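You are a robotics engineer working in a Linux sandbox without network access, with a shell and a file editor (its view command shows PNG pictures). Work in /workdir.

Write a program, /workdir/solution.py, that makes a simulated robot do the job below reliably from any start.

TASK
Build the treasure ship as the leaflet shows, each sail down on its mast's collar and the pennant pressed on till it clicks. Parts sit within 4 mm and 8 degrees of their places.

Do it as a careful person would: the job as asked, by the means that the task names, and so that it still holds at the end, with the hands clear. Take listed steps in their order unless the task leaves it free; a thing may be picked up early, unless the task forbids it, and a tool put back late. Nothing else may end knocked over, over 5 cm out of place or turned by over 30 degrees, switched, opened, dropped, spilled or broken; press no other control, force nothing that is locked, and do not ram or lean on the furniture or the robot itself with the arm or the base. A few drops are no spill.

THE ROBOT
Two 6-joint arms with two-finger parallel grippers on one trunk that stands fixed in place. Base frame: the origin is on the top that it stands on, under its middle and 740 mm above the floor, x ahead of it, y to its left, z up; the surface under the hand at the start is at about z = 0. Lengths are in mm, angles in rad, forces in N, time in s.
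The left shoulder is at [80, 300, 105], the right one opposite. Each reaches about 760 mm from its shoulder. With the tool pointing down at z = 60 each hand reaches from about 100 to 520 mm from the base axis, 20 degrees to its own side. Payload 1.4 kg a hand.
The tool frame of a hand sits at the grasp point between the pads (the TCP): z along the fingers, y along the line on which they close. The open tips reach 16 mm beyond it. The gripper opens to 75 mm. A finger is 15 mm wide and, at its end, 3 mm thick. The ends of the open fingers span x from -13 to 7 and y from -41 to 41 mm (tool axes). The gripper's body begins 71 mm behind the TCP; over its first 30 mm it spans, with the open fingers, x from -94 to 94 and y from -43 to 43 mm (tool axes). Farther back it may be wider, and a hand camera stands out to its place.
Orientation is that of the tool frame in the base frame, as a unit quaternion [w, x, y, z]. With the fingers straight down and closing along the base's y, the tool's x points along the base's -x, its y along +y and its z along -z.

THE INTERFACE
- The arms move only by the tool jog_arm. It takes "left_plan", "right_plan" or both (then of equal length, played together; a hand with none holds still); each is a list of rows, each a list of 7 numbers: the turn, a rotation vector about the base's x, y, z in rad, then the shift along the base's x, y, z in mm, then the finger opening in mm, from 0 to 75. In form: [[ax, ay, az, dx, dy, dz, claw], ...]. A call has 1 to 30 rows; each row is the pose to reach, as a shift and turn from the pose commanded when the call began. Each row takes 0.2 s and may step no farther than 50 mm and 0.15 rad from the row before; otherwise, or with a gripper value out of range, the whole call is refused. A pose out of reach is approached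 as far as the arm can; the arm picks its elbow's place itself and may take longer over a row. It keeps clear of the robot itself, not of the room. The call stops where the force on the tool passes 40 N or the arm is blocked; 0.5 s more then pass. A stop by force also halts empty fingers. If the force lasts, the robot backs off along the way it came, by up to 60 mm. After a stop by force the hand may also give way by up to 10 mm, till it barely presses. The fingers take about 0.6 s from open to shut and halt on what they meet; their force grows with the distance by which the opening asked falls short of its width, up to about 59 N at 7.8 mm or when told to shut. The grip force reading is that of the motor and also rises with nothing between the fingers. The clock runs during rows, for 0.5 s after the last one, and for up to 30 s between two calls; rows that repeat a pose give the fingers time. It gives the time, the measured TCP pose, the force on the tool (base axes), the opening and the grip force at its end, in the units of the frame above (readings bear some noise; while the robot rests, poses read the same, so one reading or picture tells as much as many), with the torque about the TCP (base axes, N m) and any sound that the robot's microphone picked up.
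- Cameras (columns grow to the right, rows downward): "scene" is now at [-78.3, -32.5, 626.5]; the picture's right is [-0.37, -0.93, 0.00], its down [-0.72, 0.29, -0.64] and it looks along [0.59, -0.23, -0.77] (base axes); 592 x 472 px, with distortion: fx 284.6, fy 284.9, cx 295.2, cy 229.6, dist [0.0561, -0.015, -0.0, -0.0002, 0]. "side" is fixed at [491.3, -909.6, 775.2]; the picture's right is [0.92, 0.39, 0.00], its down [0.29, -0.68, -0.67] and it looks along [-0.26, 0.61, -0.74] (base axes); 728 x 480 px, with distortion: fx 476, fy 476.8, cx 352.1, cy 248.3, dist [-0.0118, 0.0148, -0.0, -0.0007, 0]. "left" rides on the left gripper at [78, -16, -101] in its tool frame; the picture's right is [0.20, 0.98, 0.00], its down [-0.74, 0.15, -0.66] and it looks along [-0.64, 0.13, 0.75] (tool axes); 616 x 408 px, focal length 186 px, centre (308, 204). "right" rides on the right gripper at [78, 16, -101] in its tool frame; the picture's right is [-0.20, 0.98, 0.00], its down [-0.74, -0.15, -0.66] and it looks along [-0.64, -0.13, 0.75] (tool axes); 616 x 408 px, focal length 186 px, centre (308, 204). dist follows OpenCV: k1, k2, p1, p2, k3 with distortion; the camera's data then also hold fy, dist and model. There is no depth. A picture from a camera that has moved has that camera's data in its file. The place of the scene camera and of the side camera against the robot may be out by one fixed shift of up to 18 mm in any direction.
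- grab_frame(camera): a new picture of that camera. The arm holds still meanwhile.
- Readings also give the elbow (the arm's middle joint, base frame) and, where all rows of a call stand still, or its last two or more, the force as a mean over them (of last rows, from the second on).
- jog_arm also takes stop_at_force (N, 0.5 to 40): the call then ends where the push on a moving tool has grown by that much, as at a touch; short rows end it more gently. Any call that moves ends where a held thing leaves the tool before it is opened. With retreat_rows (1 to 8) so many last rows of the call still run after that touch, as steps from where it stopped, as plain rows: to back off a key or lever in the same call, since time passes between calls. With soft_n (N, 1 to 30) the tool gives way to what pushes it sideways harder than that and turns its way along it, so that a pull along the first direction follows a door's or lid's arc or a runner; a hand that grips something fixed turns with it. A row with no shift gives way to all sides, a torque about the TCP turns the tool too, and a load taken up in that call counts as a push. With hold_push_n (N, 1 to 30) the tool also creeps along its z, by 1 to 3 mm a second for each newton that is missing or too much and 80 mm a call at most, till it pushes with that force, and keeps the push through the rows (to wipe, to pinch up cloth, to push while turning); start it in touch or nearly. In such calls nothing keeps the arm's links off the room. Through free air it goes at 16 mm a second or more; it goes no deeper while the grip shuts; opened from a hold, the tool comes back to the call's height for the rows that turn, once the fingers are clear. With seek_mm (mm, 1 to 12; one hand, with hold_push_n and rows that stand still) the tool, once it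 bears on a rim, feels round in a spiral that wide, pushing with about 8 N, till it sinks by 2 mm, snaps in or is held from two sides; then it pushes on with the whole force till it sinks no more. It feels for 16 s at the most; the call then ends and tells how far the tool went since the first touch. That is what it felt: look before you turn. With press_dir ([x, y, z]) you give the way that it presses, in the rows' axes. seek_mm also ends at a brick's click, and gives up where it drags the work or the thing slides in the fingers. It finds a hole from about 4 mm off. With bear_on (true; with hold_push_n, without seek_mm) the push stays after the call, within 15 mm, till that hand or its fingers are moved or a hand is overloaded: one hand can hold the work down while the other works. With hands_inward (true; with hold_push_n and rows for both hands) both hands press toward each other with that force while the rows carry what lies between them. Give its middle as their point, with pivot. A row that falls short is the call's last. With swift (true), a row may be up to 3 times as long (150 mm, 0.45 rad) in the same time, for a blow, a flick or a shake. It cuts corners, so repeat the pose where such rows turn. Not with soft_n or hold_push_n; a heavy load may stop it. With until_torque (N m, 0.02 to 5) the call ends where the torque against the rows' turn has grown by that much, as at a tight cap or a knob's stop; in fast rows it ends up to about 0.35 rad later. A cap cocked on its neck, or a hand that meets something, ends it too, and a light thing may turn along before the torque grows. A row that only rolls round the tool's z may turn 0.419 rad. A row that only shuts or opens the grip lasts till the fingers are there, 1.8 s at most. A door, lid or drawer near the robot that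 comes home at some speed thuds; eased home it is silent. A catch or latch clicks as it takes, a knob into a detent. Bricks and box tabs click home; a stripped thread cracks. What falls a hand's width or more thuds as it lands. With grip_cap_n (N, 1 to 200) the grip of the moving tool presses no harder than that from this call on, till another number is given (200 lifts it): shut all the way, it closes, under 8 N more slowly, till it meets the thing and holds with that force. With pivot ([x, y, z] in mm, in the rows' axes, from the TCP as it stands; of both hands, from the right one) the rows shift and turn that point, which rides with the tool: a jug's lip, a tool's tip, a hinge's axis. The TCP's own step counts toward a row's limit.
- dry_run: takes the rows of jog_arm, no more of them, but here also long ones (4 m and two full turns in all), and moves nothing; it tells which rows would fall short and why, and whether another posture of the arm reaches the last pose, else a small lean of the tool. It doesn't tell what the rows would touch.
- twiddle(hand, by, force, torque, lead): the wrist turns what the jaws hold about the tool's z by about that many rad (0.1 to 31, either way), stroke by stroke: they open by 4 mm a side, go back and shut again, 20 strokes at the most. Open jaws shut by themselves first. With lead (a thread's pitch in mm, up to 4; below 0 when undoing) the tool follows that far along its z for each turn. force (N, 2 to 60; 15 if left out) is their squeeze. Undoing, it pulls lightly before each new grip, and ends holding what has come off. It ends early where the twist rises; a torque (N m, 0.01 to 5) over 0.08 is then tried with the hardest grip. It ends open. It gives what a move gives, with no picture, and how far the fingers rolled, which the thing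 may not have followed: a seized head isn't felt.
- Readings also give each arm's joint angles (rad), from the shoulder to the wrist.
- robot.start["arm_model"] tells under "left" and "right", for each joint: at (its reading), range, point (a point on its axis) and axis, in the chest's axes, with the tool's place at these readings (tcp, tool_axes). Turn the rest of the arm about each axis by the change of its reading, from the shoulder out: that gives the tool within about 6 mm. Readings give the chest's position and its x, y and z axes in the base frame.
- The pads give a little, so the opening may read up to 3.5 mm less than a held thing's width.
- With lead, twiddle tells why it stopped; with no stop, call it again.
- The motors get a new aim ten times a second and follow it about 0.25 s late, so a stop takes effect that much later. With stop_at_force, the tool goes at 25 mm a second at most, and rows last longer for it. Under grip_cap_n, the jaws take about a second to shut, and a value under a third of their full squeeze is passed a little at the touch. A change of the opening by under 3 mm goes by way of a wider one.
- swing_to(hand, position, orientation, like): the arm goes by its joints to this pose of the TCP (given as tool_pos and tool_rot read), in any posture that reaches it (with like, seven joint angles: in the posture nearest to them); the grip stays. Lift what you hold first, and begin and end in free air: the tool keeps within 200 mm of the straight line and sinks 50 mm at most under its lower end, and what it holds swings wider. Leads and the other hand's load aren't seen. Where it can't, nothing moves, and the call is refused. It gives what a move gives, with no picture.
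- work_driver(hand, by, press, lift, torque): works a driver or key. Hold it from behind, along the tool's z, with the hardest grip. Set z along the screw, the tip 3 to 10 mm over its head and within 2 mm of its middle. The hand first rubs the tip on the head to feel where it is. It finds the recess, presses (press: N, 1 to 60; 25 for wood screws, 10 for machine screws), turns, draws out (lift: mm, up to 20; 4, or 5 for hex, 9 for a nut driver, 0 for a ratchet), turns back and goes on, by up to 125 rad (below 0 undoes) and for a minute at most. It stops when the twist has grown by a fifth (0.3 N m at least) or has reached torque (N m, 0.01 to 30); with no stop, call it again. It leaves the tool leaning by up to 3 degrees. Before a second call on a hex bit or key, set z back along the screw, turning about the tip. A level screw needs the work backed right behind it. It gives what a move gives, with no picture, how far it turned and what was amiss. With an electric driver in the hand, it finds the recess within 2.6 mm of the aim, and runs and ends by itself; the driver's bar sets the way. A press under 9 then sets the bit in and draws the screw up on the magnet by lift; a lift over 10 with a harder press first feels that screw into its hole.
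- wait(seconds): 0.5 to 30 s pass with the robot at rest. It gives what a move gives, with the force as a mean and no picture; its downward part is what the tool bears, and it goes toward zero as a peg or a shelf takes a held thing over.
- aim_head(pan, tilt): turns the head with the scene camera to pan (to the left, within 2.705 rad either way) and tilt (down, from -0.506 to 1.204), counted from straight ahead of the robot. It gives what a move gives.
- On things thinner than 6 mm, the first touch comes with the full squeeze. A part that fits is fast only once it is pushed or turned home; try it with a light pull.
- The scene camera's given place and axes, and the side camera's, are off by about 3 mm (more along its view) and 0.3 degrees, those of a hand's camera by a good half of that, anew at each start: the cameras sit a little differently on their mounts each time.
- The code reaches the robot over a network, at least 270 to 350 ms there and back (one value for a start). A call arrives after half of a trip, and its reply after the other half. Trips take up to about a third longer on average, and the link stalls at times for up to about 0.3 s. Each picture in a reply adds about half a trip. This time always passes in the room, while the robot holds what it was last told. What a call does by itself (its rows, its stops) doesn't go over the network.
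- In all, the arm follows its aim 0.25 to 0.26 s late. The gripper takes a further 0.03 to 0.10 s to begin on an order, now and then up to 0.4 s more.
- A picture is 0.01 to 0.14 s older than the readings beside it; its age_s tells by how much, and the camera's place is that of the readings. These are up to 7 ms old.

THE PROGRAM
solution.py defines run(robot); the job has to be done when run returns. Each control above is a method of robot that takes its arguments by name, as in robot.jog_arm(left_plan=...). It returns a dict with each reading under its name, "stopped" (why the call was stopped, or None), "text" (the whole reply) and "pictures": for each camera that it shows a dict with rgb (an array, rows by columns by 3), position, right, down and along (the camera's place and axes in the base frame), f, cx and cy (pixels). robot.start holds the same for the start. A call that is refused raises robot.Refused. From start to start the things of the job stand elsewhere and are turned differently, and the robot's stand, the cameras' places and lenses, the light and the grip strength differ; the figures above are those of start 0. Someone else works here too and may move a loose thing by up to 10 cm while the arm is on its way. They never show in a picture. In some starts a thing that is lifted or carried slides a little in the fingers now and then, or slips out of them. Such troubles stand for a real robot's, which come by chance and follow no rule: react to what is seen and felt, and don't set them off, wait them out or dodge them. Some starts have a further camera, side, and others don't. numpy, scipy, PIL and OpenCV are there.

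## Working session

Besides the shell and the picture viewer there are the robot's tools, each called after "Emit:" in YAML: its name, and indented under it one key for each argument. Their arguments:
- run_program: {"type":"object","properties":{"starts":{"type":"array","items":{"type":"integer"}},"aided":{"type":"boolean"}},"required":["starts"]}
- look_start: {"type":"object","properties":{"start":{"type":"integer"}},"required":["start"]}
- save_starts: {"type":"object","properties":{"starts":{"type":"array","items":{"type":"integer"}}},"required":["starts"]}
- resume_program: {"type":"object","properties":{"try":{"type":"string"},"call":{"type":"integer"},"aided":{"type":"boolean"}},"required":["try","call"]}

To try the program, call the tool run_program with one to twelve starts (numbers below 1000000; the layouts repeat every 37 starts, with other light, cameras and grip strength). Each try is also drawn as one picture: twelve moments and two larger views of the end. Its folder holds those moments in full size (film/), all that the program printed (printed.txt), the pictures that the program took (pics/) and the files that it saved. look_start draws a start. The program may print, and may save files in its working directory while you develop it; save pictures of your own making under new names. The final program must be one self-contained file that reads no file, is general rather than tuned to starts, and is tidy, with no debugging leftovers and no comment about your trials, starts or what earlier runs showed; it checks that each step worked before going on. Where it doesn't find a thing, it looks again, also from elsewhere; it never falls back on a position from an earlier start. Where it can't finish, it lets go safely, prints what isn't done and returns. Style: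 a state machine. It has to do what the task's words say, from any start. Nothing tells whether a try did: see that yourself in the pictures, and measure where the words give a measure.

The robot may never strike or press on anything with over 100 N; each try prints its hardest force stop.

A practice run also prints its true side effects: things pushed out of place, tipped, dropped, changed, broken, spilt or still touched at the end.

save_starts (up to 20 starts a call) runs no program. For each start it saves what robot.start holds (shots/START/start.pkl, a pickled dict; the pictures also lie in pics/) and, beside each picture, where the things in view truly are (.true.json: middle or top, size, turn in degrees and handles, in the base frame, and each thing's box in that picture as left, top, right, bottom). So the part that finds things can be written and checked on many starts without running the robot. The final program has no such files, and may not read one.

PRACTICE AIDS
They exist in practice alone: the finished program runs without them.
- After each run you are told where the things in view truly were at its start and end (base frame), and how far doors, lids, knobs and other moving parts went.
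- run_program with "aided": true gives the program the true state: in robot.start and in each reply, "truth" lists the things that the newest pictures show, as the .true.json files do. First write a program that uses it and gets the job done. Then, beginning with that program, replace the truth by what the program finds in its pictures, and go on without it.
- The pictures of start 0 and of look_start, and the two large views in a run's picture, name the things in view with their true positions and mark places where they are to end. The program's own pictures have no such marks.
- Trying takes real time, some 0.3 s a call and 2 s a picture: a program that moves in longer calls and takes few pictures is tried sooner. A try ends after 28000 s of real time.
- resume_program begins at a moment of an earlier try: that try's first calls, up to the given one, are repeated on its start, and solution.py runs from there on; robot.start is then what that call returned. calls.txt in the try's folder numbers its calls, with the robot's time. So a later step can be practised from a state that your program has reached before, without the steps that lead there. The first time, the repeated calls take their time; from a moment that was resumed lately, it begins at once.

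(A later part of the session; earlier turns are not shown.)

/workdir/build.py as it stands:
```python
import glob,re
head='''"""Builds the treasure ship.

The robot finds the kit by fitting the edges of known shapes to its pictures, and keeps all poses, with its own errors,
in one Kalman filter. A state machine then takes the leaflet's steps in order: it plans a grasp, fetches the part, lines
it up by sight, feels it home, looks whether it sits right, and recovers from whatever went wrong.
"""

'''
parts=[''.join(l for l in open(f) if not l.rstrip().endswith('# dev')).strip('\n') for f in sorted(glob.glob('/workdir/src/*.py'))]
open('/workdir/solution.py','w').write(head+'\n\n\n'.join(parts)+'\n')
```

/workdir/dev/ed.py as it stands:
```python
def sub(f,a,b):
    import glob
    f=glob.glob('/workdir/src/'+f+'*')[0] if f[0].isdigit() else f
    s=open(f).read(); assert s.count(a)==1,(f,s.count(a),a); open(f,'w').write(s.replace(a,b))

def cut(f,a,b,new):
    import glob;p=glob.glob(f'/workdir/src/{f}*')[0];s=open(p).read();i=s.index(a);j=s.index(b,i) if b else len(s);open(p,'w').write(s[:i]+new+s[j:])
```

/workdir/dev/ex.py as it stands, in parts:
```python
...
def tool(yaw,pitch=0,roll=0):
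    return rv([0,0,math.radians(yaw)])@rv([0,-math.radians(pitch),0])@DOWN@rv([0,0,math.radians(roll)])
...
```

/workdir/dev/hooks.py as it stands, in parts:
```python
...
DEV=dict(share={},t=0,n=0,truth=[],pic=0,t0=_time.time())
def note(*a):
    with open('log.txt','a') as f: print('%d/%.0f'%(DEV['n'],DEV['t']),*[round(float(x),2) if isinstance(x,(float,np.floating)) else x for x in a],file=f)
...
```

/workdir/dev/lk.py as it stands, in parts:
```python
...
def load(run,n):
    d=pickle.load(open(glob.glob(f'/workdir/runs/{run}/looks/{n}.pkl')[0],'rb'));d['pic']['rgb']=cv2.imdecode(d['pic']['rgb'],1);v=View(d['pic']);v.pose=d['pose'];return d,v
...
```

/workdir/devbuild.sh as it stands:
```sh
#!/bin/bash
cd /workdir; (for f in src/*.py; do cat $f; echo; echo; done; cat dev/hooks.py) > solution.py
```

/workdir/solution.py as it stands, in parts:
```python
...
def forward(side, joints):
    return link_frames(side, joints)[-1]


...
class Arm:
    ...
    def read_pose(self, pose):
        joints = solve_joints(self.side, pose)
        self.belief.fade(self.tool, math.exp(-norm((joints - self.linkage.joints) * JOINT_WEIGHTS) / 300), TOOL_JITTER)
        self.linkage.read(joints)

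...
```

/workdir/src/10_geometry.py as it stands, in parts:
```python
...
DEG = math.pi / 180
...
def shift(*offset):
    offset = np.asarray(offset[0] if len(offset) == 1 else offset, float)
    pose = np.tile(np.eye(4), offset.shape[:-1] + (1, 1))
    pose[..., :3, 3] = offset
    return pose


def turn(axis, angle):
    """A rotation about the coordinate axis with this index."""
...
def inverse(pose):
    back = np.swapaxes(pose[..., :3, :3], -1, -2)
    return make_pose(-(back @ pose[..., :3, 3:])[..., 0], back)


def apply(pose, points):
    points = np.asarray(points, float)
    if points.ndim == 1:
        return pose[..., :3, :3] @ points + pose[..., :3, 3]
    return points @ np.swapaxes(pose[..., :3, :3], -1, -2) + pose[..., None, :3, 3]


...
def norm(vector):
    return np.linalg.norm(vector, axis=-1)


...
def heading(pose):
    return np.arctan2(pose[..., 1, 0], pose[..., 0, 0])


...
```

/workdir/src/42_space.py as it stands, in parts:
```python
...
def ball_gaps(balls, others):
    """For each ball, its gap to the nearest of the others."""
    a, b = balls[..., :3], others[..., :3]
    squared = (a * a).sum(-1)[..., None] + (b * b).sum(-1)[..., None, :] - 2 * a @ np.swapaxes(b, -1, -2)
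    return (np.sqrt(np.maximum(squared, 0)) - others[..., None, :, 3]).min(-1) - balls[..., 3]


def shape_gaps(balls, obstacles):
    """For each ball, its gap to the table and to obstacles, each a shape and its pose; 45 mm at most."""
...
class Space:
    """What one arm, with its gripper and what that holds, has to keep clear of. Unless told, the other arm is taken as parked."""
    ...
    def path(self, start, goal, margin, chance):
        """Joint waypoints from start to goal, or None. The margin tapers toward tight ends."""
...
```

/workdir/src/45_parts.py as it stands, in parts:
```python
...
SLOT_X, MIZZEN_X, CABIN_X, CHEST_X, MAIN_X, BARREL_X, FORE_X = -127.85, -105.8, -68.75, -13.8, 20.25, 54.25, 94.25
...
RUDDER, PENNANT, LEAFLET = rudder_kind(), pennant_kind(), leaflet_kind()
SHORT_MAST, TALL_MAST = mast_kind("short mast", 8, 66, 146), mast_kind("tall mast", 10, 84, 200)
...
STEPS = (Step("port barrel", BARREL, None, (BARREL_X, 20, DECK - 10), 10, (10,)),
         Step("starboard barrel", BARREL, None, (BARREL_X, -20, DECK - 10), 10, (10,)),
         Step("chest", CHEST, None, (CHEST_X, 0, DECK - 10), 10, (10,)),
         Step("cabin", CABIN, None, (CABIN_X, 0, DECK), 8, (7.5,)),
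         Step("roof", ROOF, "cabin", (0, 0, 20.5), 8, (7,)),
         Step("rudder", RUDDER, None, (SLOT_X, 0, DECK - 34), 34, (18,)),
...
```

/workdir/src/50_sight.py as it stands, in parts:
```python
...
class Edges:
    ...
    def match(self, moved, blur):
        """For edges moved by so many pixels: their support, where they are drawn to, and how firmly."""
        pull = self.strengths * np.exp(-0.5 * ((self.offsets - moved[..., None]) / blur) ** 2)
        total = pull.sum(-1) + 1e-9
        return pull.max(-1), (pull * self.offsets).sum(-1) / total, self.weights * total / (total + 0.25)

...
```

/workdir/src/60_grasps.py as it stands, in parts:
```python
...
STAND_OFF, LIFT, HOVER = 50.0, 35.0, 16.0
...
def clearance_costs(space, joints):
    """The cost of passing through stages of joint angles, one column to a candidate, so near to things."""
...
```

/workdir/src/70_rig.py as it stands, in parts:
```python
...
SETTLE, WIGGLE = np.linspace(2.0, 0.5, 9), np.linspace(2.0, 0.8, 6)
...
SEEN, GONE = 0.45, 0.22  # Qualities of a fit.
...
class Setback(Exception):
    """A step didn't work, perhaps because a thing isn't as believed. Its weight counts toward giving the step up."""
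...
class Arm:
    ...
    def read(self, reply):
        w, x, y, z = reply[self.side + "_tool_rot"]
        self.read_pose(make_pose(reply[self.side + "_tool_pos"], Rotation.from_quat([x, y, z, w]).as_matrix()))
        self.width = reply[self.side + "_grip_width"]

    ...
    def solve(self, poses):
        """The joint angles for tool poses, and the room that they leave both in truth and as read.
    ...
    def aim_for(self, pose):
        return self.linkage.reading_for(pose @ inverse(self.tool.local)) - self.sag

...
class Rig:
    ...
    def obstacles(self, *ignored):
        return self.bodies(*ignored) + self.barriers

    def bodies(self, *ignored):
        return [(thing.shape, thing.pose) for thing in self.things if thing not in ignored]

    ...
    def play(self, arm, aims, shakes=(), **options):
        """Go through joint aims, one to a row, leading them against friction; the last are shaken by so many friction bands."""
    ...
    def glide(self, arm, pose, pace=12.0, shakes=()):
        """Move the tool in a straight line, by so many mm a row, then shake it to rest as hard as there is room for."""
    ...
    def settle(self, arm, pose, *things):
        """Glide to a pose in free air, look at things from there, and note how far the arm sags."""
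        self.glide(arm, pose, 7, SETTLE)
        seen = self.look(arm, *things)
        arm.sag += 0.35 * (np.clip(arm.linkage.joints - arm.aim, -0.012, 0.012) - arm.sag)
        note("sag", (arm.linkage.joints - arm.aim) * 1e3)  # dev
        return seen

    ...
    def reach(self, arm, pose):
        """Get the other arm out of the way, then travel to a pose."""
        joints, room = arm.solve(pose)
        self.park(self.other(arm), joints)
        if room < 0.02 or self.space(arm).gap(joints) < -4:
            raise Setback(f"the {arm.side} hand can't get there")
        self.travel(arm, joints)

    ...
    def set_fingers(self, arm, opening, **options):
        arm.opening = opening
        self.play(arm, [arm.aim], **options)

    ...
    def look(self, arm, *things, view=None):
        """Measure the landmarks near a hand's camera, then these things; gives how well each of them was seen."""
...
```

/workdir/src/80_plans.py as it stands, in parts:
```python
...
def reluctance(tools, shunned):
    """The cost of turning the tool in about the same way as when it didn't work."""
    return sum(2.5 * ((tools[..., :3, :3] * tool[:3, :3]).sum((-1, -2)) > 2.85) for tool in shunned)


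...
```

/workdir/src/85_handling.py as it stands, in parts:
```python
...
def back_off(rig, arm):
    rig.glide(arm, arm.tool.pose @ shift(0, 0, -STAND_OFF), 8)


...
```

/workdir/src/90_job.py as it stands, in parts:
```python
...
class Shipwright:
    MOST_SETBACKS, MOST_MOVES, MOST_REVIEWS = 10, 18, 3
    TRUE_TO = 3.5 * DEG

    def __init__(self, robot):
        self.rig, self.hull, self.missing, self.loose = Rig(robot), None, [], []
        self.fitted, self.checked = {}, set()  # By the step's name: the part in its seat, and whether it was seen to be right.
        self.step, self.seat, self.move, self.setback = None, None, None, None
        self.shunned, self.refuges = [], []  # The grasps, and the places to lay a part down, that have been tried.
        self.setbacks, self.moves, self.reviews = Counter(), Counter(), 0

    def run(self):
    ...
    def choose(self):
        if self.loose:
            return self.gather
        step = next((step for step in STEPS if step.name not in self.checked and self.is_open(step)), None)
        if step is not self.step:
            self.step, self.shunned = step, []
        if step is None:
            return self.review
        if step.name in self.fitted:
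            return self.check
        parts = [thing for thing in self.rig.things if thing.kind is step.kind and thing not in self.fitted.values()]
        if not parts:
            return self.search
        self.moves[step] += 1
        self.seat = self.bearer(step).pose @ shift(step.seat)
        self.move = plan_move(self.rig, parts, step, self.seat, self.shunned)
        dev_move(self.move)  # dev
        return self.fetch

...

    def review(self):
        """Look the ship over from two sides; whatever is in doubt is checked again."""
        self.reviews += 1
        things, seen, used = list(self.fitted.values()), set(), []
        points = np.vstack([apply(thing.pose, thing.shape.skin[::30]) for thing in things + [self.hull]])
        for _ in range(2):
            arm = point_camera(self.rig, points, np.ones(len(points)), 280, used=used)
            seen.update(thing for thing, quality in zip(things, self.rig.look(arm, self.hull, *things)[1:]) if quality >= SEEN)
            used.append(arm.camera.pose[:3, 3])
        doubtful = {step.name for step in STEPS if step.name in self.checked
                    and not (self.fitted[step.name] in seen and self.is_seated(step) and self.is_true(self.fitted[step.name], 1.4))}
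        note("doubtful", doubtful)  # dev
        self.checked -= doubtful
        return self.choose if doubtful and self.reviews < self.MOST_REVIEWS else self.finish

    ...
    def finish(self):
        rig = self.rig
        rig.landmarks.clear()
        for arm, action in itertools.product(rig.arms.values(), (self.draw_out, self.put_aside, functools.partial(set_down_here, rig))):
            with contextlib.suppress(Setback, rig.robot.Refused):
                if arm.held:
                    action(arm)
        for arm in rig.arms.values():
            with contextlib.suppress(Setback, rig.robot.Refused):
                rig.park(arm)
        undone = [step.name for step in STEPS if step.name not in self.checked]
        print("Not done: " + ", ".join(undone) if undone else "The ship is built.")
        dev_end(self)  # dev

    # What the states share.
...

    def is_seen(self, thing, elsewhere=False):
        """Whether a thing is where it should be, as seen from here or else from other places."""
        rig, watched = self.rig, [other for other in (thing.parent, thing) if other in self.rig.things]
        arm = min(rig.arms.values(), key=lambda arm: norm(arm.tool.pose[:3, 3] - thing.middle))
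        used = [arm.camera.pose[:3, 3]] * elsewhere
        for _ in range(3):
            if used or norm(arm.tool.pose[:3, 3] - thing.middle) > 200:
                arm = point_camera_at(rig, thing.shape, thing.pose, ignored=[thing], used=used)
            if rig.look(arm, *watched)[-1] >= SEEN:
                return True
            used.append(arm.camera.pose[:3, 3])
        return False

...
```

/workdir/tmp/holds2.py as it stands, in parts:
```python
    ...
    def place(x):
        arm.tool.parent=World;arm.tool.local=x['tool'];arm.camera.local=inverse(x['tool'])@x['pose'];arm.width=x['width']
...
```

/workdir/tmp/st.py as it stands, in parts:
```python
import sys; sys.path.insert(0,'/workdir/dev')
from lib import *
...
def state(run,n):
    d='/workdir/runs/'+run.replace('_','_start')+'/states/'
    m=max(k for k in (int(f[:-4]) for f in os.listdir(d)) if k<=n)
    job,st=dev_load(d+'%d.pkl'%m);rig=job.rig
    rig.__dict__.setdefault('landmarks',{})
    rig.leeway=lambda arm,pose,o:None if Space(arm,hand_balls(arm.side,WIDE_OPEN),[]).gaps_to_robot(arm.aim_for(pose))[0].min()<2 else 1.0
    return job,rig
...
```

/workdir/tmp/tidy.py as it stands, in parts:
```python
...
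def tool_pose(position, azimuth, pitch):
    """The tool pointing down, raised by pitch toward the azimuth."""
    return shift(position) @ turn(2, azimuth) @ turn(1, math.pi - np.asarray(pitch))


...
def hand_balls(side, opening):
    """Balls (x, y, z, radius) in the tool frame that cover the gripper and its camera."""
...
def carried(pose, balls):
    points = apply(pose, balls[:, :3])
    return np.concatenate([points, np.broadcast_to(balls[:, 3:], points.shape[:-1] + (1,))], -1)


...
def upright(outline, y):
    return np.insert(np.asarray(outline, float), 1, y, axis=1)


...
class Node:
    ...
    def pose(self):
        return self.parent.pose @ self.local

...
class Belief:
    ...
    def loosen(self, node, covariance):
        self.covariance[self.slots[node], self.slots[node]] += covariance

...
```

```bash
cd /workdir && cat > tmp/leanlog.py <<'E'
import glob,os,pickle,re,numpy as np,time
t0=time.time()
for d in sorted(glob.glob('runs/02[478]_*'))[::-1]+['runs/041_start313']:
    if time.time()-t0>25 or not os.path.exists(d+'/log.txt'): continue
    log=open(d+'/log.txt').read()
    st=[(int(a),int(b),c,e) for a,b,c,e in re.findall(r'^(\d+)/(\d+) STATE (\w+) (.*)$',log,re.M)]
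    first=[a for a,b,c,e in st if c=='check' and e=='large sail']
    if not first: continue
    out=[];last=None
    for n in sorted(int(re.match(r'\d+',f)[0]) for f in os.listdir(d+'/looks')):
        if n<first[0]: continue
        T={t['name']:t for t in pickle.load(open(glob.glob(f'{d}/looks/*{n}.pkl')[0] if not os.path.exists(f'{d}/looks/{n}.pkl') else f'{d}/looks/{n}.pkl','rb'))['truth']}
        if 'ship hull' in T: h=T['ship hull']
        if 'tall mast' not in T or 'large sail' not in T: continue
        s=[x for x in st if x[0]<n][-1];a=np.radians(h['yaw']);f=lambda k:np.dot(np.subtract(T[k]['centre'],h['centre'])[:2],(np.cos(a),np.sin(a)))
        tag=s[2][:3]+s[3][:1]
        if tag[:3] in('fet','lay','rec'): continue
        if tag!=last: out.append('|'+tag);last=tag
        v='%.0f'%((f('tall mast')-20.1)*2.2)
        if 'masthead pennant' in T and abs(T['masthead pennant']['centre'][2]-219)<1.5:
            b=np.radians(T['masthead pennant']['yaw'])-a;v='P%.1f'%(f('masthead pennant')+13*np.cos(b)-20.1)
        if out[-1]!=v: out.append(v)
    print(d[5:].replace('start',''),'L%d'%(int(d.split('start')[1])%37),' '.join(out)[:170])
E
python tmp/leanlog.py | sort -t L -k2 -n
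```

```text
024_74 L0 |chel -1 |tril -1 -6 -4 |chel -4 |revN -4
027_111 L0 |chel -2 |tril -2 -5 |chel -5 |fitp -5 |chep P-4.2 |revN P-4.2
024_75 L1 |chel -2 |tril -2 -7 -5 |chel -5 |fitp -5 |chep P-5.2 |revN P-5.2
028_149 L1 |chel -2 |tril -2 -7 |chel -7 |fitp -7 |chep P-5.3 |revN P-5.3
024_76 L2 |chel -0 |tril -0 -2 |chel -2 |fitp -2 |chep P-4.0 |revN P-4.0
028_150 L2 |chel -0 |tril -0 -5 |chel -5 |fitp -5 |chep P-3.1 |revN P-3.1
024_77 L3 |chel 2 |tril 2 -7 -5 |chel -5 |fitp -5 |chep P-4.1 |revN P-4.1
028_151 L3 |chel 2 |tril 2 -7 -5 |chel -5 |fitp -5 |chep P-5.1 |revN P-5.1
027_78 L4 |chel -4 |tril -4 |chel -4 |revN -4
028_152 L4 |chel -4 |tril -4 |chel -4 |fitp -4 |chep P-4.0 |revN P-4.0
024_79 L5 |chel -5 |tril -5 -4 |chel -4 |fitp -4 |chep P-4.0 |revN P-4.0
028_153 L5 |chel -7 |tril -7 |chel -7 |fitp -7 |chep P-6.0 |revN P-6.0
024_80 L6 |chel -1 |tril -1 -7 |chel -7 |fitp -7 |chep P-6.7 |trip P-6.7 P-6.6 |chep P-6.6 |trip P-6.6 P-7.3 |chep P-7.3 |trip P-7.3 P-7.1 P-5.6 |chep P-6.0 |revN P-6.0
028_154 L6 |chel -1 |tril -1 -7 |chel -7 |fitp -7 |chep P-6.4 |revN P-6.4
024_81 L7 |chel -7 |tril -7 |chel -7 |fitp -7 |chep P-6.0 |revN P-6.0
027_118 L7 |chel -7 |tril -7 |chel -7 |fitp -7 |chep P-7.1 |revN P-7.1
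027_83 L9 |chel -7 |fitp -7 -5 |chep P-6.0 |revN P-6.0
024_85 L11 |chel -4 |tril -4 |chel -4 |fitp -4 |chep P-3.9 |revN P-3.9
024_86 L12 |chel -1 |tril -1 -5 -4 |chel -4
027_123 L12 |chel -1 |tril -1 -5 -6 |chel -6 |fitp -6 |chep P-5.6 |revN P-5.6
024_87 L13 |chel -4 |tril -4 -3 |chel -3 |fitp -3 |chep P-2.6 |revN P-2.6
024_88 L14 |chel -6 |fitp -6 |chep P-5.9 |revN P-5.9
024_89 L15 |chel -4 |tril -4 -2 |chel -2 |fitp -2 |chep P-3.4 |trip P-3.4 |chep P-3.4 |revN P-3.4 |chep P-3.4 |trip P-3.4 |chep P-3.4 |revN P-3.4
027_91 L17 |chel -3 |tril -3 -4 |chel -4 |fitp -4 |chep P-4.0 |revN P-4.0
041_313 L17 |chel -3 |tril -3 -4 |chel -4 |fitp -4 |chep P-4.4 |revN P-4.4
027_93 L19 |chel -4 |tril -4 |chel -4 |fitp -4 |chep P-4.1 |revN P-4.1
027_94 L20 |chel -1 |tril -1 -2 |chel -2 |fitp -2 |chep P-3.3 |revN P-3.3
027_96 L22 |chel -4 |tril -4 -6 -4 |chel -4 |fitp -4 |chep P-5.4 |revN P-5.4
027_97 L23 |chel -5 |tril -5 -8 -6 |chel -6 |fitp -6 |chep P-6.5 |trip P-6.5 P-6.3 P-4.1 P-4.4 |chep P-4.3 |trip P-4.3 P-3.2 P-2.7 P-2.4 |chep P-4.2 |trip P-4.2 P-2.6 P-3.0 P-2.4 P-
027_98 L24 |chel 1 |tril 1 -6 |chel -6 |fitp -6 |chep P-5.5 |revN P-5.5
027_99 L25 |chel -4 |fitp -4 |chep P-2.7 |revN P-2.7
028_174 L26 |chel -5 |tril -5 -2 |chel -2 |fitp -2 |chep P-3.1 |revN P-3.1
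028_175 L27 |chel -5 |tril -5 -7 |chel -7 |fitp -7 |chep P-6.1 |revN P-6.1
028_179 L31 |chel -5 |tril -5 -6 -7 |chel -7 |fitp -7 |chep P-6.7 |revN P-6.7
028_180 L32 |chel -1 |tril -1 -4 |chel -4 |fitp -4 |chep P-2.7 |revN P-2.7
028_181 L33 |chel -1 |tril -1 -7 -6 |chel -6 |fitp -6 |chep P-5.6 |revN P-5.6
028_183 L35 |chel -5 |fitp -5 |chep P-3.3 |revN P-3.3
```

```bash
cd /workdir && cat > tmp/lean2.py <<'E'
import glob,os,pickle,re,numpy as np
np.set_printoptions(precision=1,suppress=True)
R=lambda a:np.array([[np.cos(a),np.sin(a)],[-np.sin(a),np.cos(a)]])
def errs(T,h):
    o={};a=np.radians(h['yaw'])
    for t in T:
        p=R(a)@np.subtract(t['centre'],h['centre'])[:2];b=np.radians(t['yaw'])-a;z=t['centre'][2]
        if t['name']=='masthead pennant' and abs(z-219)<2: o['P']=p+R(b).T@(13,0)-(20.1,0)
        if t['name']=='large sail' and abs(z-149)<2: o['L']=p+R(b).T@(27.1,-.95)-(20.1,0);o['Lyaw']=np.degrees((b+np.pi)%(2*np.pi)-np.pi)
        if t['name']=='tall mast' and abs(z-116)<2: o['T']=p-(20.1,0)
        if t['name']=='small sail' and abs(z-119)<2: o['a' if p[0]<0 else 'f']=p+R(b).T@(16.5,-1.2)-(-105.95 if p[0]<0 else 94.1,0)
        if t['name']=='short mast' and abs(z-89)<2: o['am' if p[0]<0 else 'fm']=p-(-105.95 if p[0]<0 else 94.1,0)
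        for nm,zz,x in (('ship cabin',54,-68.9),('cabin roof',74,-68.9),('treasure chest',45,-13.8),('rudder',34,-141.4),('barrel',45,54.1)):
            if t['name']==nm and abs(z-zz)<2: o.setdefault('ref',[]).append(p[0]-x)
    return o
rows=[]
for d in sorted(glob.glob('runs/02[1478]_*')):
    if not os.path.exists(d+'/log.txt') or not os.path.isdir(d+'/looks'): continue
    st=[(int(a),c,e) for a,c,e in re.findall(r'^(\d+)/\d+ STATE (\w+) (.*)$',open(d+'/log.txt').read(),re.M)]
    first=[a for a,c,e in st if c=='check' and e=='large sail']
    ns=sorted(int(f[:-4]) for f in os.listdir(d+'/looks'));F={int(f[:-4]):d+'/looks/'+f for f in os.listdir(d+'/looks')}
    if not first: continue
    tr=lambda n:pickle.load(open(F[n],'rb'))['truth']
    o={};h=None
    for n in ns[-8:]:
        T=tr(n);h=next((t for t in T if t['name']=='ship hull'),h)
        if h: o.update(errs(T,h))
    if not all(k in o for k in ('P','L','T','a','f','am','fm','ref')): continue
    s=errs(tr(min(n for n in ns if n>first[0])),h);r=np.mean(o['ref'])
    tall=-(o['P'][0]-r)/190*57.3;short=[-((o[k][0]-r)*91+(o[k+'m'][0]-r)*61)/(91**2+61**2)*57.3 for k in 'af']
    side=np.linalg.norm(s['L']-(r,0))/121*57.3 if 'L' in s else np.nan
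    rows.append((int(d.split('start')[1])%37,tall,*short,side,s.get('Lyaw',np.nan)))
A=np.array(sorted(rows,key=lambda r:r[1]));print(len(A));print(A[::2]);B=A[~np.isnan(A).any(1)]
np.set_printoptions(precision=2);print(np.corrcoef(B[:,1:5].T));print(B[:,1:5].mean(0),B[:,1:5].std(0))
d='runs/027_start97';last=None;h=None
for f in sorted(os.listdir(d+'/looks'),key=lambda f:int(f[:-4]))[-60::5]:
    T=pickle.load(open(d+'/looks/'+f,'rb'))['truth'];h=next((t for t in T if t['name']=='ship hull'),h)
    if h: o=errs(T,h);print(f,o.get('P'),o.get('L'),o.get('Lyaw'))
E
python tmp/lean2.py
```

```text
44
[[  13.     0.8    1.4    1.8    1.1   40. ]
 [  28.     0.9    1.     1.7    1.2   40. ]
 [  32.     0.9    1.4    1.5    1.1   59. ]
 [  26.     1.     1.8    1.1    1.2   20. ]
 [  18.     1.     1.4    1.8    1.3 -100. ]
 [  15.     1.1    1.     1.5    1.1   41. ]
 [  16.     1.1    0.8    1.3    2.2 -101. ]
 [   2.     1.2    0.8    0.8    1.    79. ]
 [  17.     1.2    1.4    1.     1.2  -40. ]
 [   4.     1.2    1.7    1.6    1.4   20. ]
 [   3.     1.3    1.5    1.6    2.   121. ]
 [   3.     1.5    1.7    1.     2.1  121. ]
 [  10.     1.6    1.     1.7    2.   101. ]
 [  29.     1.7    1.8    1.     2.1    2. ]
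 [  33.     1.7    1.3    1.3    2.3  -59. ]
 [   2.     1.8    0.8    0.8    1.4  100. ]
 [  27.     1.8    1.5    1.8    1.8  -20. ]
 [  30.     1.8    1.4    1.2    2.1   20. ]
 [   7.     1.8    1.7    1.5    2.1   20. ]
 [   9.     1.9    1.5    1.5    2.3    1. ]
 [  21.     2.     1.5    1.8    2.2   20. ]
 [   5.     2.     1.6    2.2    2.2   20. ]]
[[1.   0.19 0.1  0.8 ]
 [0.19 1.   0.22 0.14]
 [0.1  0.22 1.   0.11]
 [0.8  0.14 0.11 1.  ]]
[1.44 1.48 1.46 1.71] [0.39 0.31 0.35 0.41]
598.pkl None [-3.6  -1.92] 60.000000000000036
608.pkl None [-4.44  1.96] 1.0000000000000142
621.pkl None [-4.44  1.96] 1.0000000000000142
631.pkl None [-4.44  1.96] 1.0000000000000142
641.pkl None [-4.44  1.96] 1.0000000000000142
657.pkl [-6.49  1.95] [-4.96  1.59] 2.0000000000000027
669.pkl [-4.26  4.67] [-2.91  3.09] -2.0000000000000027
679.pkl [-3.2   6.37] [-2.35  4.41] -0.9999999999999887
691.pkl [-4.23  4.45] [-2.46  2.99] -4.000000000000005
701.pkl [-2.96  8.37] [-1.72  6.07] -4.000000000000005
712.pkl [-2.76  3.41] [-2.27  2.8 ] -11.000000000000004
723.pkl [-3.82  1.71] [-2.65  1.58] -6.999999999999997
```

```bash
cd /workdir && cat > tmp/e3.py <<'E'
import sys; sys.path.insert(0,'/workdir/dev')
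from ed import *
open('/workdir/src/80_plans.py','a').write('''

# A push on the tall mast, from under the pennant's flag: the arm, the angle of its way from the bow, and the tool's pose as it touches.
Nudge = namedtuple("Nudge", "cost arm angle touch")
NUDGE_ANGLES, NUDGE_RUN_UP = np.array([-15, 0, -30, 15, -45]) * DEG, 7.0
FLAG_BALLS = np.insert(PENNANT.shape.points[PENNANT.shape.points[:, 0] < -8.5][::3], 3, 0, axis=1)


def masthead(pennant, angle):
    """An upright frame at the foot of the pennant, with its x along the way of a push."""
    return shift(pennant.pose[:3, 3]) @ turn(2, heading(pennant.parent.pose) + angle)


def masthead_error(pennant):
    """How far the lean of its mast takes the pennant from its place."""
    return norm(apply(pennant.parent.local, (0, 0, TALL_MAST.shape.high[2]))[:2] - (MAIN_X, 0))


def touches(tips):
    """The tool poses in a masthead's frame at which these fingertips lie square behind it."""
    azimuth, pitch, roll, height = np.mgrid[0:360:15, 10:91:10, -90:91:30, -10:5:2].reshape(4, -1)
    tools = shift(np.outer(height, Z)) @ tool_pose(np.zeros(3), azimuth * DEG, pitch * DEG) @ turn(2, roll * DEG) @ shift(0, 0, -9)
    x, y, z, radius = np.moveaxis(carried(tools, tips), -1, 0)
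    squares = (np.where(z > 0, 8, 5) + radius) ** 2 - (y - np.array([-3.5, 0, 3.5])[:, None, None]) ** 2
    ways = np.where(squares > 0, -x - np.sqrt(np.abs(squares)), 99).min(-1)
    return (shift(np.outer(ways[1], X)) @ tools)[(np.ptp(ways, axis=0) < 2) & (ways[1] > -20) & (ways[1] < 0)]


def nudges(rig, pennant, shunned):
    """For each arm and each way, the best manner in which shut fingers can push the masthead."""
    mast = pennant.parent
    riders = [thing for thing in rig.things if thing.parent is mast]
    for arm in rig.arms.values():
        hand = hand_balls(arm.side, 0)
        tips = hand[hand[:, 2] > -12]
        poses = touches(tips)
        stages = np.array([shift(-NUDGE_RUN_UP, 0, 0) @ poses @ shift(0, 0, -back) for back in (0, 12, 25, STAND_OFF)]
                          + [shift(20, 0, 0) @ poses])
        for angle in NUDGE_ANGLES:
            frame = masthead(pennant, angle)
            usable = np.flatnonzero(arm.solve(frame @ poses)[1] > 0.12)
            if not len(usable):
                continue
            balls = carried(frame @ poses[usable], tips)
            gaps = np.minimum(shape_gaps(balls, rig.bodies(mast, pennant)), ball_gaps(balls, carried(pennant.pose, FLAG_BALLS))).min(1)
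            best = np.argsort(-gaps)[:40]
            usable, gaps = usable[best], gaps[best]
            joints, room = arm.solve(frame @ stages[:, usable])
            costs = (15 / np.maximum(gaps, 1) + 0.2 / np.maximum(room.min(0), 0.1) + 5 * (angle - NUDGE_ANGLES[0]) ** 2
                     + clearance_costs(Space(arm, hand, rig.obstacles()), joints[:-1]) + reluctance(frame @ poses[usable], shunned)
                     + clearance_costs(Space(arm, hand, rig.obstacles(mast, *riders)), joints[-1:]))
            costs[(gaps < 1.5) | (room.min(0) < 0.12) | (np.abs(joints - joints[0]).max((0, 2)) > 0.7)] = np.inf
            if np.isfinite(costs.min()):
                yield Nudge(costs.min(), arm, angle, poses[usable[costs.argmin()]])
''')
open('/workdir/src/85_handling.py','a').write('''

def set_upright(rig, pennant, nudge):
    """Push the masthead toward the bow till the mast's foot has slid aft in its socket, then ease it back to rest."""
    arm, mast, poised = nudge.arm, pennant.parent, shift(-NUDGE_RUN_UP, 0, 0) @ nudge.touch
    riders = [thing for thing in rig.things if thing.parent is mast]
    rig.set_fingers(arm, 0)
    rig.reach(arm, masthead(pennant, nudge.angle) @ poised @ shift(0, 0, -STAND_OFF))
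    if not any(quality >= SEEN for quality in rig.look(arm, mast, *riders)):
        raise Setback("the masthead isn't seen from here")
    for back in (STAND_OFF - 8, STAND_OFF / 2):
        rig.settle(arm, masthead(pennant, nudge.angle) @ poised @ shift(0, 0, -back), mast, *riders)
    for _ in range(3):
        rig.glide(arm, masthead(pennant, nudge.angle) @ poised, 5, SETTLE[2:])
        rig.look(arm, mast, *riders)
        if norm((masthead(pennant, nudge.angle) @ poised - arm.tool.pose)[:3, 3]) < 2:
            break
    frame, farthest = masthead(pennant, nudge.angle), 2 * np.clip(masthead_error(pennant), 4.5, 6.5) + 4
    ways = np.r_[np.arange(-NUDGE_RUN_UP, farthest, 1.5), np.arange(farthest, -NUDGE_RUN_UP, -1.0)]
    rig.play(arm, [arm.aim_for(frame @ shift(way, 0, 0) @ nudge.touch) for way in ways])
    rig.belief.loosen(mast, mast.play)
    for thing in riders:
        rig.belief.loosen(thing, 0.2 * thing.play)
    rig.belief.loosen(mast.parent, 0.1 * mast.parent.play)
    back_off(rig, arm)
    rig.look(arm, mast, *riders)
''')
sub('90','''MOST_SETBACKS, MOST_MOVES, MOST_REVIEWS = 10, 18, 3
    TRUE_TO = 3.5 * DEG
''','''MOST_SETBACKS, MOST_MOVES, MOST_REVIEWS, MOST_NUDGES = 10, 18, 2, 2
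    TRUE_TO, PLUMB_TO = 3.5 * DEG, 3.0
''')
sub('90','''self.setbacks, self.moves, self.reviews = Counter(), Counter(), 0''','''self.setbacks, self.moves, self.reviews, self.nudges = Counter(), Counter(), 0, 0''')
sub('90','''        if step is None:
            return self.review
''','''        if step is None and self.wants_nudge():
            return self.plumb
        if step is None:
            return self.review if self.reviews < self.MOST_REVIEWS + self.nudges else self.finish
''')
sub('90','''    def review(self):''','''    def plumb(self):
        """The weight of its sail tips the tall mast as far as the socket lets it; set it upright."""
        pennant = self.fitted["pennant"]
        self.nudges += 1
        nudge = min(nudges(self.rig, pennant, self.shunned), key=lambda nudge: nudge.cost, default=None)
        if nudge is None:
            raise Setback("no hand gets at the masthead")
        self.shunned.append(masthead(pennant, nudge.angle) @ nudge.touch)
        set_upright(self.rig, pennant, nudge)
        return self.review

    def review(self):''')
sub('90','''        return self.choose if doubtful and self.reviews < self.MOST_REVIEWS else self.finish''','''        return self.choose if doubtful or self.wants_nudge() else self.finish''')
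sub('90','''        undone = [step.name for step in STEPS if step.name not in self.checked]
''','''        undone = [step.name for step in STEPS if step.name not in self.checked]
        if not undone and masthead_error(self.fitted["pennant"]) > 4:
            undone.append("setting the tall mast upright")
''')
sub('90','''    def is_seen(self, thing''','''    def wants_nudge(self):
        return "pennant" in self.checked and self.nudges < self.MOST_NUDGES and masthead_error(self.fitted["pennant"]) > self.PLUMB_TO

    def is_seen(self, thing''')
E
python tmp/e3.py; ./devbuild.sh; cat > tmp/nud.py <<'E'
from st import *
import time,pickle
t0=time.time()
for run in sys.argv[1:]:
    if time.time()-t0>35: break
    try: job,rig=state(run,9999)
    except Exception as e: print(run,'load',repr(e)[:80]);continue
    if 'pennant' not in job.fitted: continue
    p=job.fitted['pennant'];t=time.time();N=list(nudges(rig,p,[]));t=time.time()-t
    d='/workdir/runs/'+run.replace('_','_start')+'/looks/';T={}
    for f in sorted(os.listdir(d),key=lambda f:int(f[:-4]))[-3:]: T.update({x['name']:x for x in pickle.load(open(d+f,'rb'))['truth']})
    h,q=T['ship hull'],T['masthead pennant'];tr=apply(inverse(shift(h['centre'])@turn(2,h['yaw']*DEG))@shift(q['centre'])@turn(2,q['yaw']*DEG),(13,0,0))[:2]-(20.1,0)
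    s='%s hull %.0f est %.1f true %.1f | %d plans %.1fs'%(run,h['yaw'],masthead_error(p),norm(tr),len(N),t)
    if N:
        n=min(N,key=lambda n:n.cost);hand=hand_balls(n.arm.side,0);b=carried(masthead(p,n.angle)@n.touch,hand)
        s+=' cost %.1f %s ang %.0f at %s z %s x %s sail %.1f flag %.1f'%(n.cost,n.arm.side[0],n.angle/DEG,n.touch[:3,3].round(),n.touch[:3,2].round(1),n.touch[:3,0].round(1),shape_gaps(b,rig.bodies(p,p.parent)).min(),ball_gaps(b,carried(p.pose,FLAG_BALLS)).min())
    print(s,flush=True)
E
cd tmp; export OMP_NUM_THREADS=1 OPENBLAS_NUM_THREADS=1; (timeout 60 python nud.py 041_313 028_149 028_150 028_151 028_152 028_153 028_154 027_96 027_97 > n1.txt 2>&1 &  timeout 60 python nud.py 028_174 028_175 028_179 028_180 028_181 028_183 027_118 027_123 027_94 027_98 > n2.txt 2>&1; wait); cat n1.txt n2.txt | sed 's/  */ /g'; grep -n "def tool_pose" -A5 ../src/*.py | cut -c1-200; grep -n "def hand_balls" -A16 ../src/*.py | cut -d- -f3- | cut -c1-200;  grep -n "def finger_section" -A5 ../src/*.py | cut -c1-200; grep -n "def reluctance" -A5 ../src/*.py | cut -c1-200
```

```text
041_313 hull 118 est 3.4 true 4.5 | 9 plans 0.6s cost 4.4 r ang -30 at [-22. 7. 5.] z [ 0.5 -0.8 -0.3] x [-0.9 -0.5 -0. ] sail 8.3 flag 7.5
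028_149 hull 177 est 5.9 true 6.4 | 9 plans 0.7s cost 4.5 r ang -30 at [-17. 8. 3.] z [ 0.2 -0.9 -0.3] x [ 1. 0.3 -0. ] sail 7.3 flag 7.6
028_150 hull -88 est 3.1 true 3.1 | 9 plans 0.8s cost 5.0 l ang 0 at [-21. -8. -0.] z [0.5 0.9 0. ] x [-0.9 0.5 -0. ] sail 6.3 flag 7.0
028_151 hull 90 est 6.5 true 6.5 | 10 plans 1.0s cost 4.3 r ang -30 at [-23. 6. 5.] z [ 0.7 -0.7 -0.3] x [-0.7 -0.7 -0. ] sail 9.3 flag 7.5
028_152 hull -102 est 3.9 true 4.0 | 8 plans 0.7s cost 4.8 l ang 0 at [-22. -8. 2.] z [ 0.5 0.9 -0.2] x [-0.9 0.5 -0. ] sail 6.9 flag 7.0
028_153 hull -87 est 5.9 true 6.3 | 8 plans 0.8s cost 4.9 l ang 0 at [-22. -8. 2.] z [ 0.5 0.9 -0.2] x [-0.9 0.5 -0. ] sail 7.0 flag 6.9
028_154 hull 82 est 5.6 true 6.7 | 10 plans 0.9s cost 4.7 l ang -30 at [-20. 7. 7.] z [ 0.4 -0.7 -0.5] x [ 0.9 0.5 -0. ] sail 8.3 flag 6.8
027_96 hull 173 est 5.2 true 5.6 | 9 plans 0.7s cost 4.6 r ang -30 at [-20. 7. 7.] z [ 0.4 -0.7 -0.5] x [ 0.9 0.5 -0. ] sail 8.1 flag 6.7
027_97 hull -148 est 4.0 true 4.5 | 9 plans 0.7s cost 4.7 l ang 0 at [-21. -8. -0.] z [0.5 0.9 0. ] x [-0.9 0.5 -0. ] sail 7.4 flag 6.9
028_174 hull 1 est 2.8 true 3.2 | 10 plans 0.8s cost 4.3 l ang -30 at [-23. 6. 5.] z [ 0.7 -0.7 -0.3] x [-0.7 -0.7 -0. ] sail 9.5 flag 7.6
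028_175 hull -6 est 5.8 true 6.1 | 10 plans 1.0s cost 4.2 l ang -30 at [-23. 6. 5.] z [ 0.7 -0.7 -0.3] x [-0.7 -0.7 -0. ] sail 9.3 flag 7.5
028_179 hull -107 est 6.1 true 7.1 | 9 plans 0.6s cost 5.0 l ang 0 at [-22. -8. 2.] z [ 0.5 0.9 -0.2] x [-0.9 0.5 -0. ] sail 7.2 flag 7.0
028_180 hull -154 est 2.6 true 3.8 | 9 plans 0.6s cost 4.7 r ang -30 at [-15. 8. 5.] z [-0. -0.9 -0.3] x [ 0.9 0.2 -0.5] sail 9.1 flag 6.9
028_181 hull -32 est 5.3 true 6.4 | 10 plans 0.7s cost 4.7 l ang -30 at [-24. 2. 3.] z [ 0.9 -0.2 -0.3] x [-0.4 -0.8 -0.5] sail 7.4 flag 8.1
028_183 hull -5 est 2.7 true 3.9 | 10 plans 0.9s cost 4.5 l ang -30 at [-23. 4. 7.] z [ 0.7 -0.4 -0.5] x [-0.5 -0.9 -0. ] sail 9.1 flag 7.1
027_118 hull -89 est 6.3 true 7.2 | 8 plans 0.8s cost 4.9 l ang 0 at [-22. -8. 2.] z [ 0.5 0.9 -0.2] x [-0.9 0.5 -0. ] sail 7.2 flag 6.6
027_123 hull -23 est 5.7 true 5.9 | 10 plans 1.0s cost 4.4 l ang -30 at [-23. 4. 7.] z [ 0.7 -0.4 -0.5] x [-0.5 -0.9 -0. ] sail 9.1 flag 7.1
027_94 hull 18 est 3.3 true 3.7 | 10 plans 1.1s cost 4.3 l ang -30 at [-23. 6. 5.] z [ 0.7 -0.7 -0.3] x [-0.7 -0.7 -0. ] sail 8.9 flag 7.5
027_98 hull 145 est 4.7 true 5.5 | 7 plans 0.7s cost 4.6 r ang -30 at [-20. 7. 7.] z [ 0.4 -0.7 -0.5] x [ 0.9 0.5 -0. ] sail 8.3 flag 6.8
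../src/20_arm.py:68:def tool_pose(position, azimuth, pitch):
../src/20_arm.py-69-    """The tool pointing down, raised by pitch toward the azimuth."""
../src/20_arm.py-70-    return shift(position) @ turn(2, azimuth) @ turn(1, math.pi - np.asarray(pitch))
../src/20_arm.py-71-
../src/20_arm.py-72-
../src/20_arm.py-73-def camera_mount(side):
../src/20_arm.py:102:def hand_balls(side, opening):
    """Balls (x, y, z, radius) in the tool frame that cover the gripper and its camera."""
    x, z, r = FINGER_BALLS.T
    s = SIDES[side]
    fingers = [np.c_[x, sign * (opening / 2 + r), z, r] for sign in (1, -1)]
    stalk = [(x, -s * (x + 44) * 0.14, -120, 8) for x in (0, 15, 30, 45, 60)]
    camera = [(86 + 2 * k * s, -18 * s + 10 * k, -112, 18) for k in (-1, 1)]
    return np.vstack(fingers + [PALM_BALLS, stalk, camera])


LINK_BALLS = {1: np.array([(0, 0, z, r) for z, r in ((70, 36), (125, 36), (180, 42), (230, 52), (264, 55))]),
              2: np.array([(x, 0, 60, r) for x, r in ((30, 52), (85, 36), (135, 34), (185, 34), (245, 44))]),
              3: np.array([(25, 0, 45, 38), (74, 0, 62, 40)])}


def carried(pose, balls):
    points = apply(pose, balls[:, :3])
../src/20_arm.py:85:def finger_section(z):
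../src/20_arm.py-86-    return np.interp(z, FINGER[:, 0], FINGER[:, 1]), np.interp(z, FINGER[:, 0], FINGER[:, 3])
../src/20_arm.py-87-
../src/20_arm.py-88-
../src/20_arm.py-89-def finger_balls():
../src/20_arm.py-90-    """One finger as balls (x, z, radius) that touch the plane of its pad."""
../src/80_plans.py:11:def reluctance(tools, shunned):
../src/80_plans.py-12-    """The cost of turning the tool in about the same way as when it didn't work."""
../src/80_plans.py-13-    return sum(2.5 * ((tools[..., :3, :3] * tool[:3, :3]).sum((-1, -2)) > 2.85) for tool in shunned)
../src/80_plans.py-14-
../src/80_plans.py-15-
../src/80_plans.py-16-def lie_apart(thing, pose, other):
```

```bash
cd /workdir && python - <<'E'
import sys; sys.path.insert(0,'/workdir/dev')
from ed import *
sub('80','np.array([-3.5, 0, 3.5])','np.array([-5, 0, 5])')
sub('80','''    return (shift(np.outer(ways[1], X)) @ tools)[(np.ptp(ways, axis=0) < 2) & (ways[1] > -20) & (ways[1] < 0)]''','''    square, off_the_brim = (np.ptp(ways, axis=0) < 1.2) & (np.abs(ways[1]) < 20), np.abs(height + 3) > 2
    return (shift(np.outer(ways[1], X)) @ tools)[square & off_the_brim]''')
sub('80','np.mgrid[0:360:15, 10:91:10, -90:91:30, -10:5:2]','np.mgrid[0:360:6, 40:91:10, -90:91:30, -10:5:2]')
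sub('90','10, 18, 2, 2','10, 18, 2, 3')
sub('90','3.5 * DEG, 3.0','3.5 * DEG, 2.8')
s=open('/workdir/tmp/nud.py').read()
s=s.replace("    print(s,flush=True)","""    if N:
        arm=n.arm;log=[]
        def play(a,aims,shakes=(),**o):
            a.aim=np.array(aims[-1]);a.command=forward(a.side,a.aim);a.read_pose(forward(a.side,a.aim+a.sag));a.width=a.opening;log.append(len(aims))
        rig.play=play;rig.look=lambda a,*th,**k:[0.8]*len(th)
        st=job.choose;names=[];job.nudges=2
        try:
            while st and len(names)<8: names.append(st.__name__[:3]);st=st() if st.__name__!='finish' else None
        except Setback as e: names.append(str(e))
        s+=' '+','.join(names)+' '+str(log[:9])
    print(s,flush=True)""").replace('>35','>14')
open('/workdir/tmp/nud.py','w').write(s)
E
./devbuild.sh; cd tmp; export OMP_NUM_THREADS=1 OPENBLAS_NUM_THREADS=1; (timeout 30 python nud.py 041_313 028_149 028_150 028_151 028_153 028_154 027_96 > n1.txt 2>&1 &  timeout 30 python nud.py 028_175 028_179 028_181 027_118 027_123 027_94 027_98 > n2.txt 2>&1; wait); cat n1.txt n2.txt | sed 's/  */ /g'; cd ..; python build.py; python -c "import solution; print('ok')"; grep -c "DEV\|dev_\|note(" solution.py; awk 'length>140' solution.py | wc -l; cp -r src old/src_043; cp solution.py old/solution_043.py
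```

```text
041_313 hull 118 est 3.4 true 4.5 | 7 plans 0.7s cost 4.7 r ang -30 at [-23. 7. 4.] z [ 0.7 -0.7 -0.2] x [-0.7 -0.7 -0. ] sail 9.1 flag 7.0 cho,plu,rev,fin [1, 33, 10, 11, 11, 34, 7, 31, 15]
028_149 hull 177 est 5.9 true 6.4 | 8 plans 0.7s cost 4.6 r ang -30 at [-15. 9. 2.] z [ 0.1 -1. -0.2] x [ 1. 0.1 -0. ] sail 7.2 flag 7.2 cho,plu,rev,fin [1, 16, 20, 10, 11, 12, 39, 7, 21]
028_150 hull -88 est 3.1 true 3.1 | 8 plans 0.7s cost 5.2 l ang 0 at [-23. -7. 2.] z [ 0.7 0.7 -0.2] x [-0.7 0.7 -0. ] sail 6.4 flag 7.3 cho,plu,rev,fin [1, 21, 28, 10, 11, 11, 34, 7, 27]
028_151 hull 90 est 6.5 true 6.5 | 9 plans 0.8s cost 4.6 l ang -30 at [-15. 9. 2.] z [ 0.1 -1. -0.2] x [ 1. 0.1 -0. ] sail 7.1 flag 7.2 cho,plu,rev,fin [1, 18, 36, 10, 11, 11, 40, 7, 29]
028_153 hull -87 est 5.9 true 6.3 | 7 plans 0.5s cost 5.1 l ang 0 at [-23. -7. 2.] z [ 0.7 0.7 -0.2] x [-0.7 0.7 -0. ] sail 7.3 flag 7.0 cho,plu,rev,fin [1, 25, 10, 11, 12, 39, 7, 28, 8]
028_154 hull 82 est 5.6 true 6.7 | 8 plans 0.5s cost 5.2 l ang -15 at [-16. 8. 5.] z [ 0.2 -0.8 -0.5] x [ 1. 0.2 -0. ] sail 6.7 flag 5.6 cho,plu,rev,fin [1, 24, 10, 11, 12, 38, 7, 8, 11]
027_96 hull 173 est 5.2 true 5.6 | 8 plans 0.5s cost 4.7 r ang -15 at [-15. 8. 3.] z [ 0.1 -0.9 -0.3] x [ 1. 0.1 -0. ] sail 6.4 flag 6.3 cho,plu,rev,fin [1, 12, 10, 11, 11, 37, 7, 18, 20]
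028_175 hull -6 est 5.8 true 6.1 | 10 plans 0.6s cost 4.3 l ang -30 at [-23. 7. 2.] z [ 0.7 -0.7 -0.2] x [-0.7 -0.7 -0. ] sail 7.6 flag 8.6 cho,plu,rev,fin [1, 15, 23, 10, 11, 11, 39, 7, 23]
028_179 hull -107 est 6.1 true 7.1 | 6 plans 0.5s cost 5.6 r ang -45 at [-14. 8. 3.] z [-0. -0.9 -0.3] x [ 1. -0. -0.] sail 8.0 flag 8.2 cho,plu,rev,fin [1, 19, 18, 10, 11, 11, 40, 7, 18]
Traceback (most recent call last):
 File "/workdir/tmp/nud.py", line 24, in <module>
 while st and len(names)<8: names.append(st.__name__[:3]);st=st() if st.__name__!='finish' else None
 ~~^^
 File "/workdir/src/90_job.py", line 75, in search
 Search(self.rig, self.missing, fallen=True).run(24)
 ~~~~~~~~~~~~~~~~~~~~~~~~~~~~~~~~~~~~~~~~~~~~~~~^^^^
 File "/workdir/src/75_survey.py", line 240, in run
 self.take_in(self.face(aimed) if aimed else point_camera(self.rig, self.cells, self.unseen, 290), aimed)
 ~~~~~~~~~~~~^^^^^^^^^^^^^^^^^^^^^^^^^^^^^^^^^^^^^^^^^^^^^^^^^^^^^^^^^^^^^^^^^^^^^^^^^^^^^^^^^^^^^^^^^^^^
 File "/workdir/src/75_survey.py", line 266, in take_in
 rig, view = self.rig, table_view(self.rig, arm)
 ~~~~~~~~~~^^^^^^^^^^^^^^^
 File "/workdir/src/75_survey.py", line 172, in table_view
 view = rig.hand_view(arm)
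 File "/workdir/src/70_rig.py", line 332, in hand_view
 view = View(self.robot.grab_frame(camera=arm.side)["pictures"][arm.side])
 ^^^^^^^^^^^^^^^^^^^^^
AttributeError: 'NoneType' object has no attribute 'grab_frame'
ok
0
0
```

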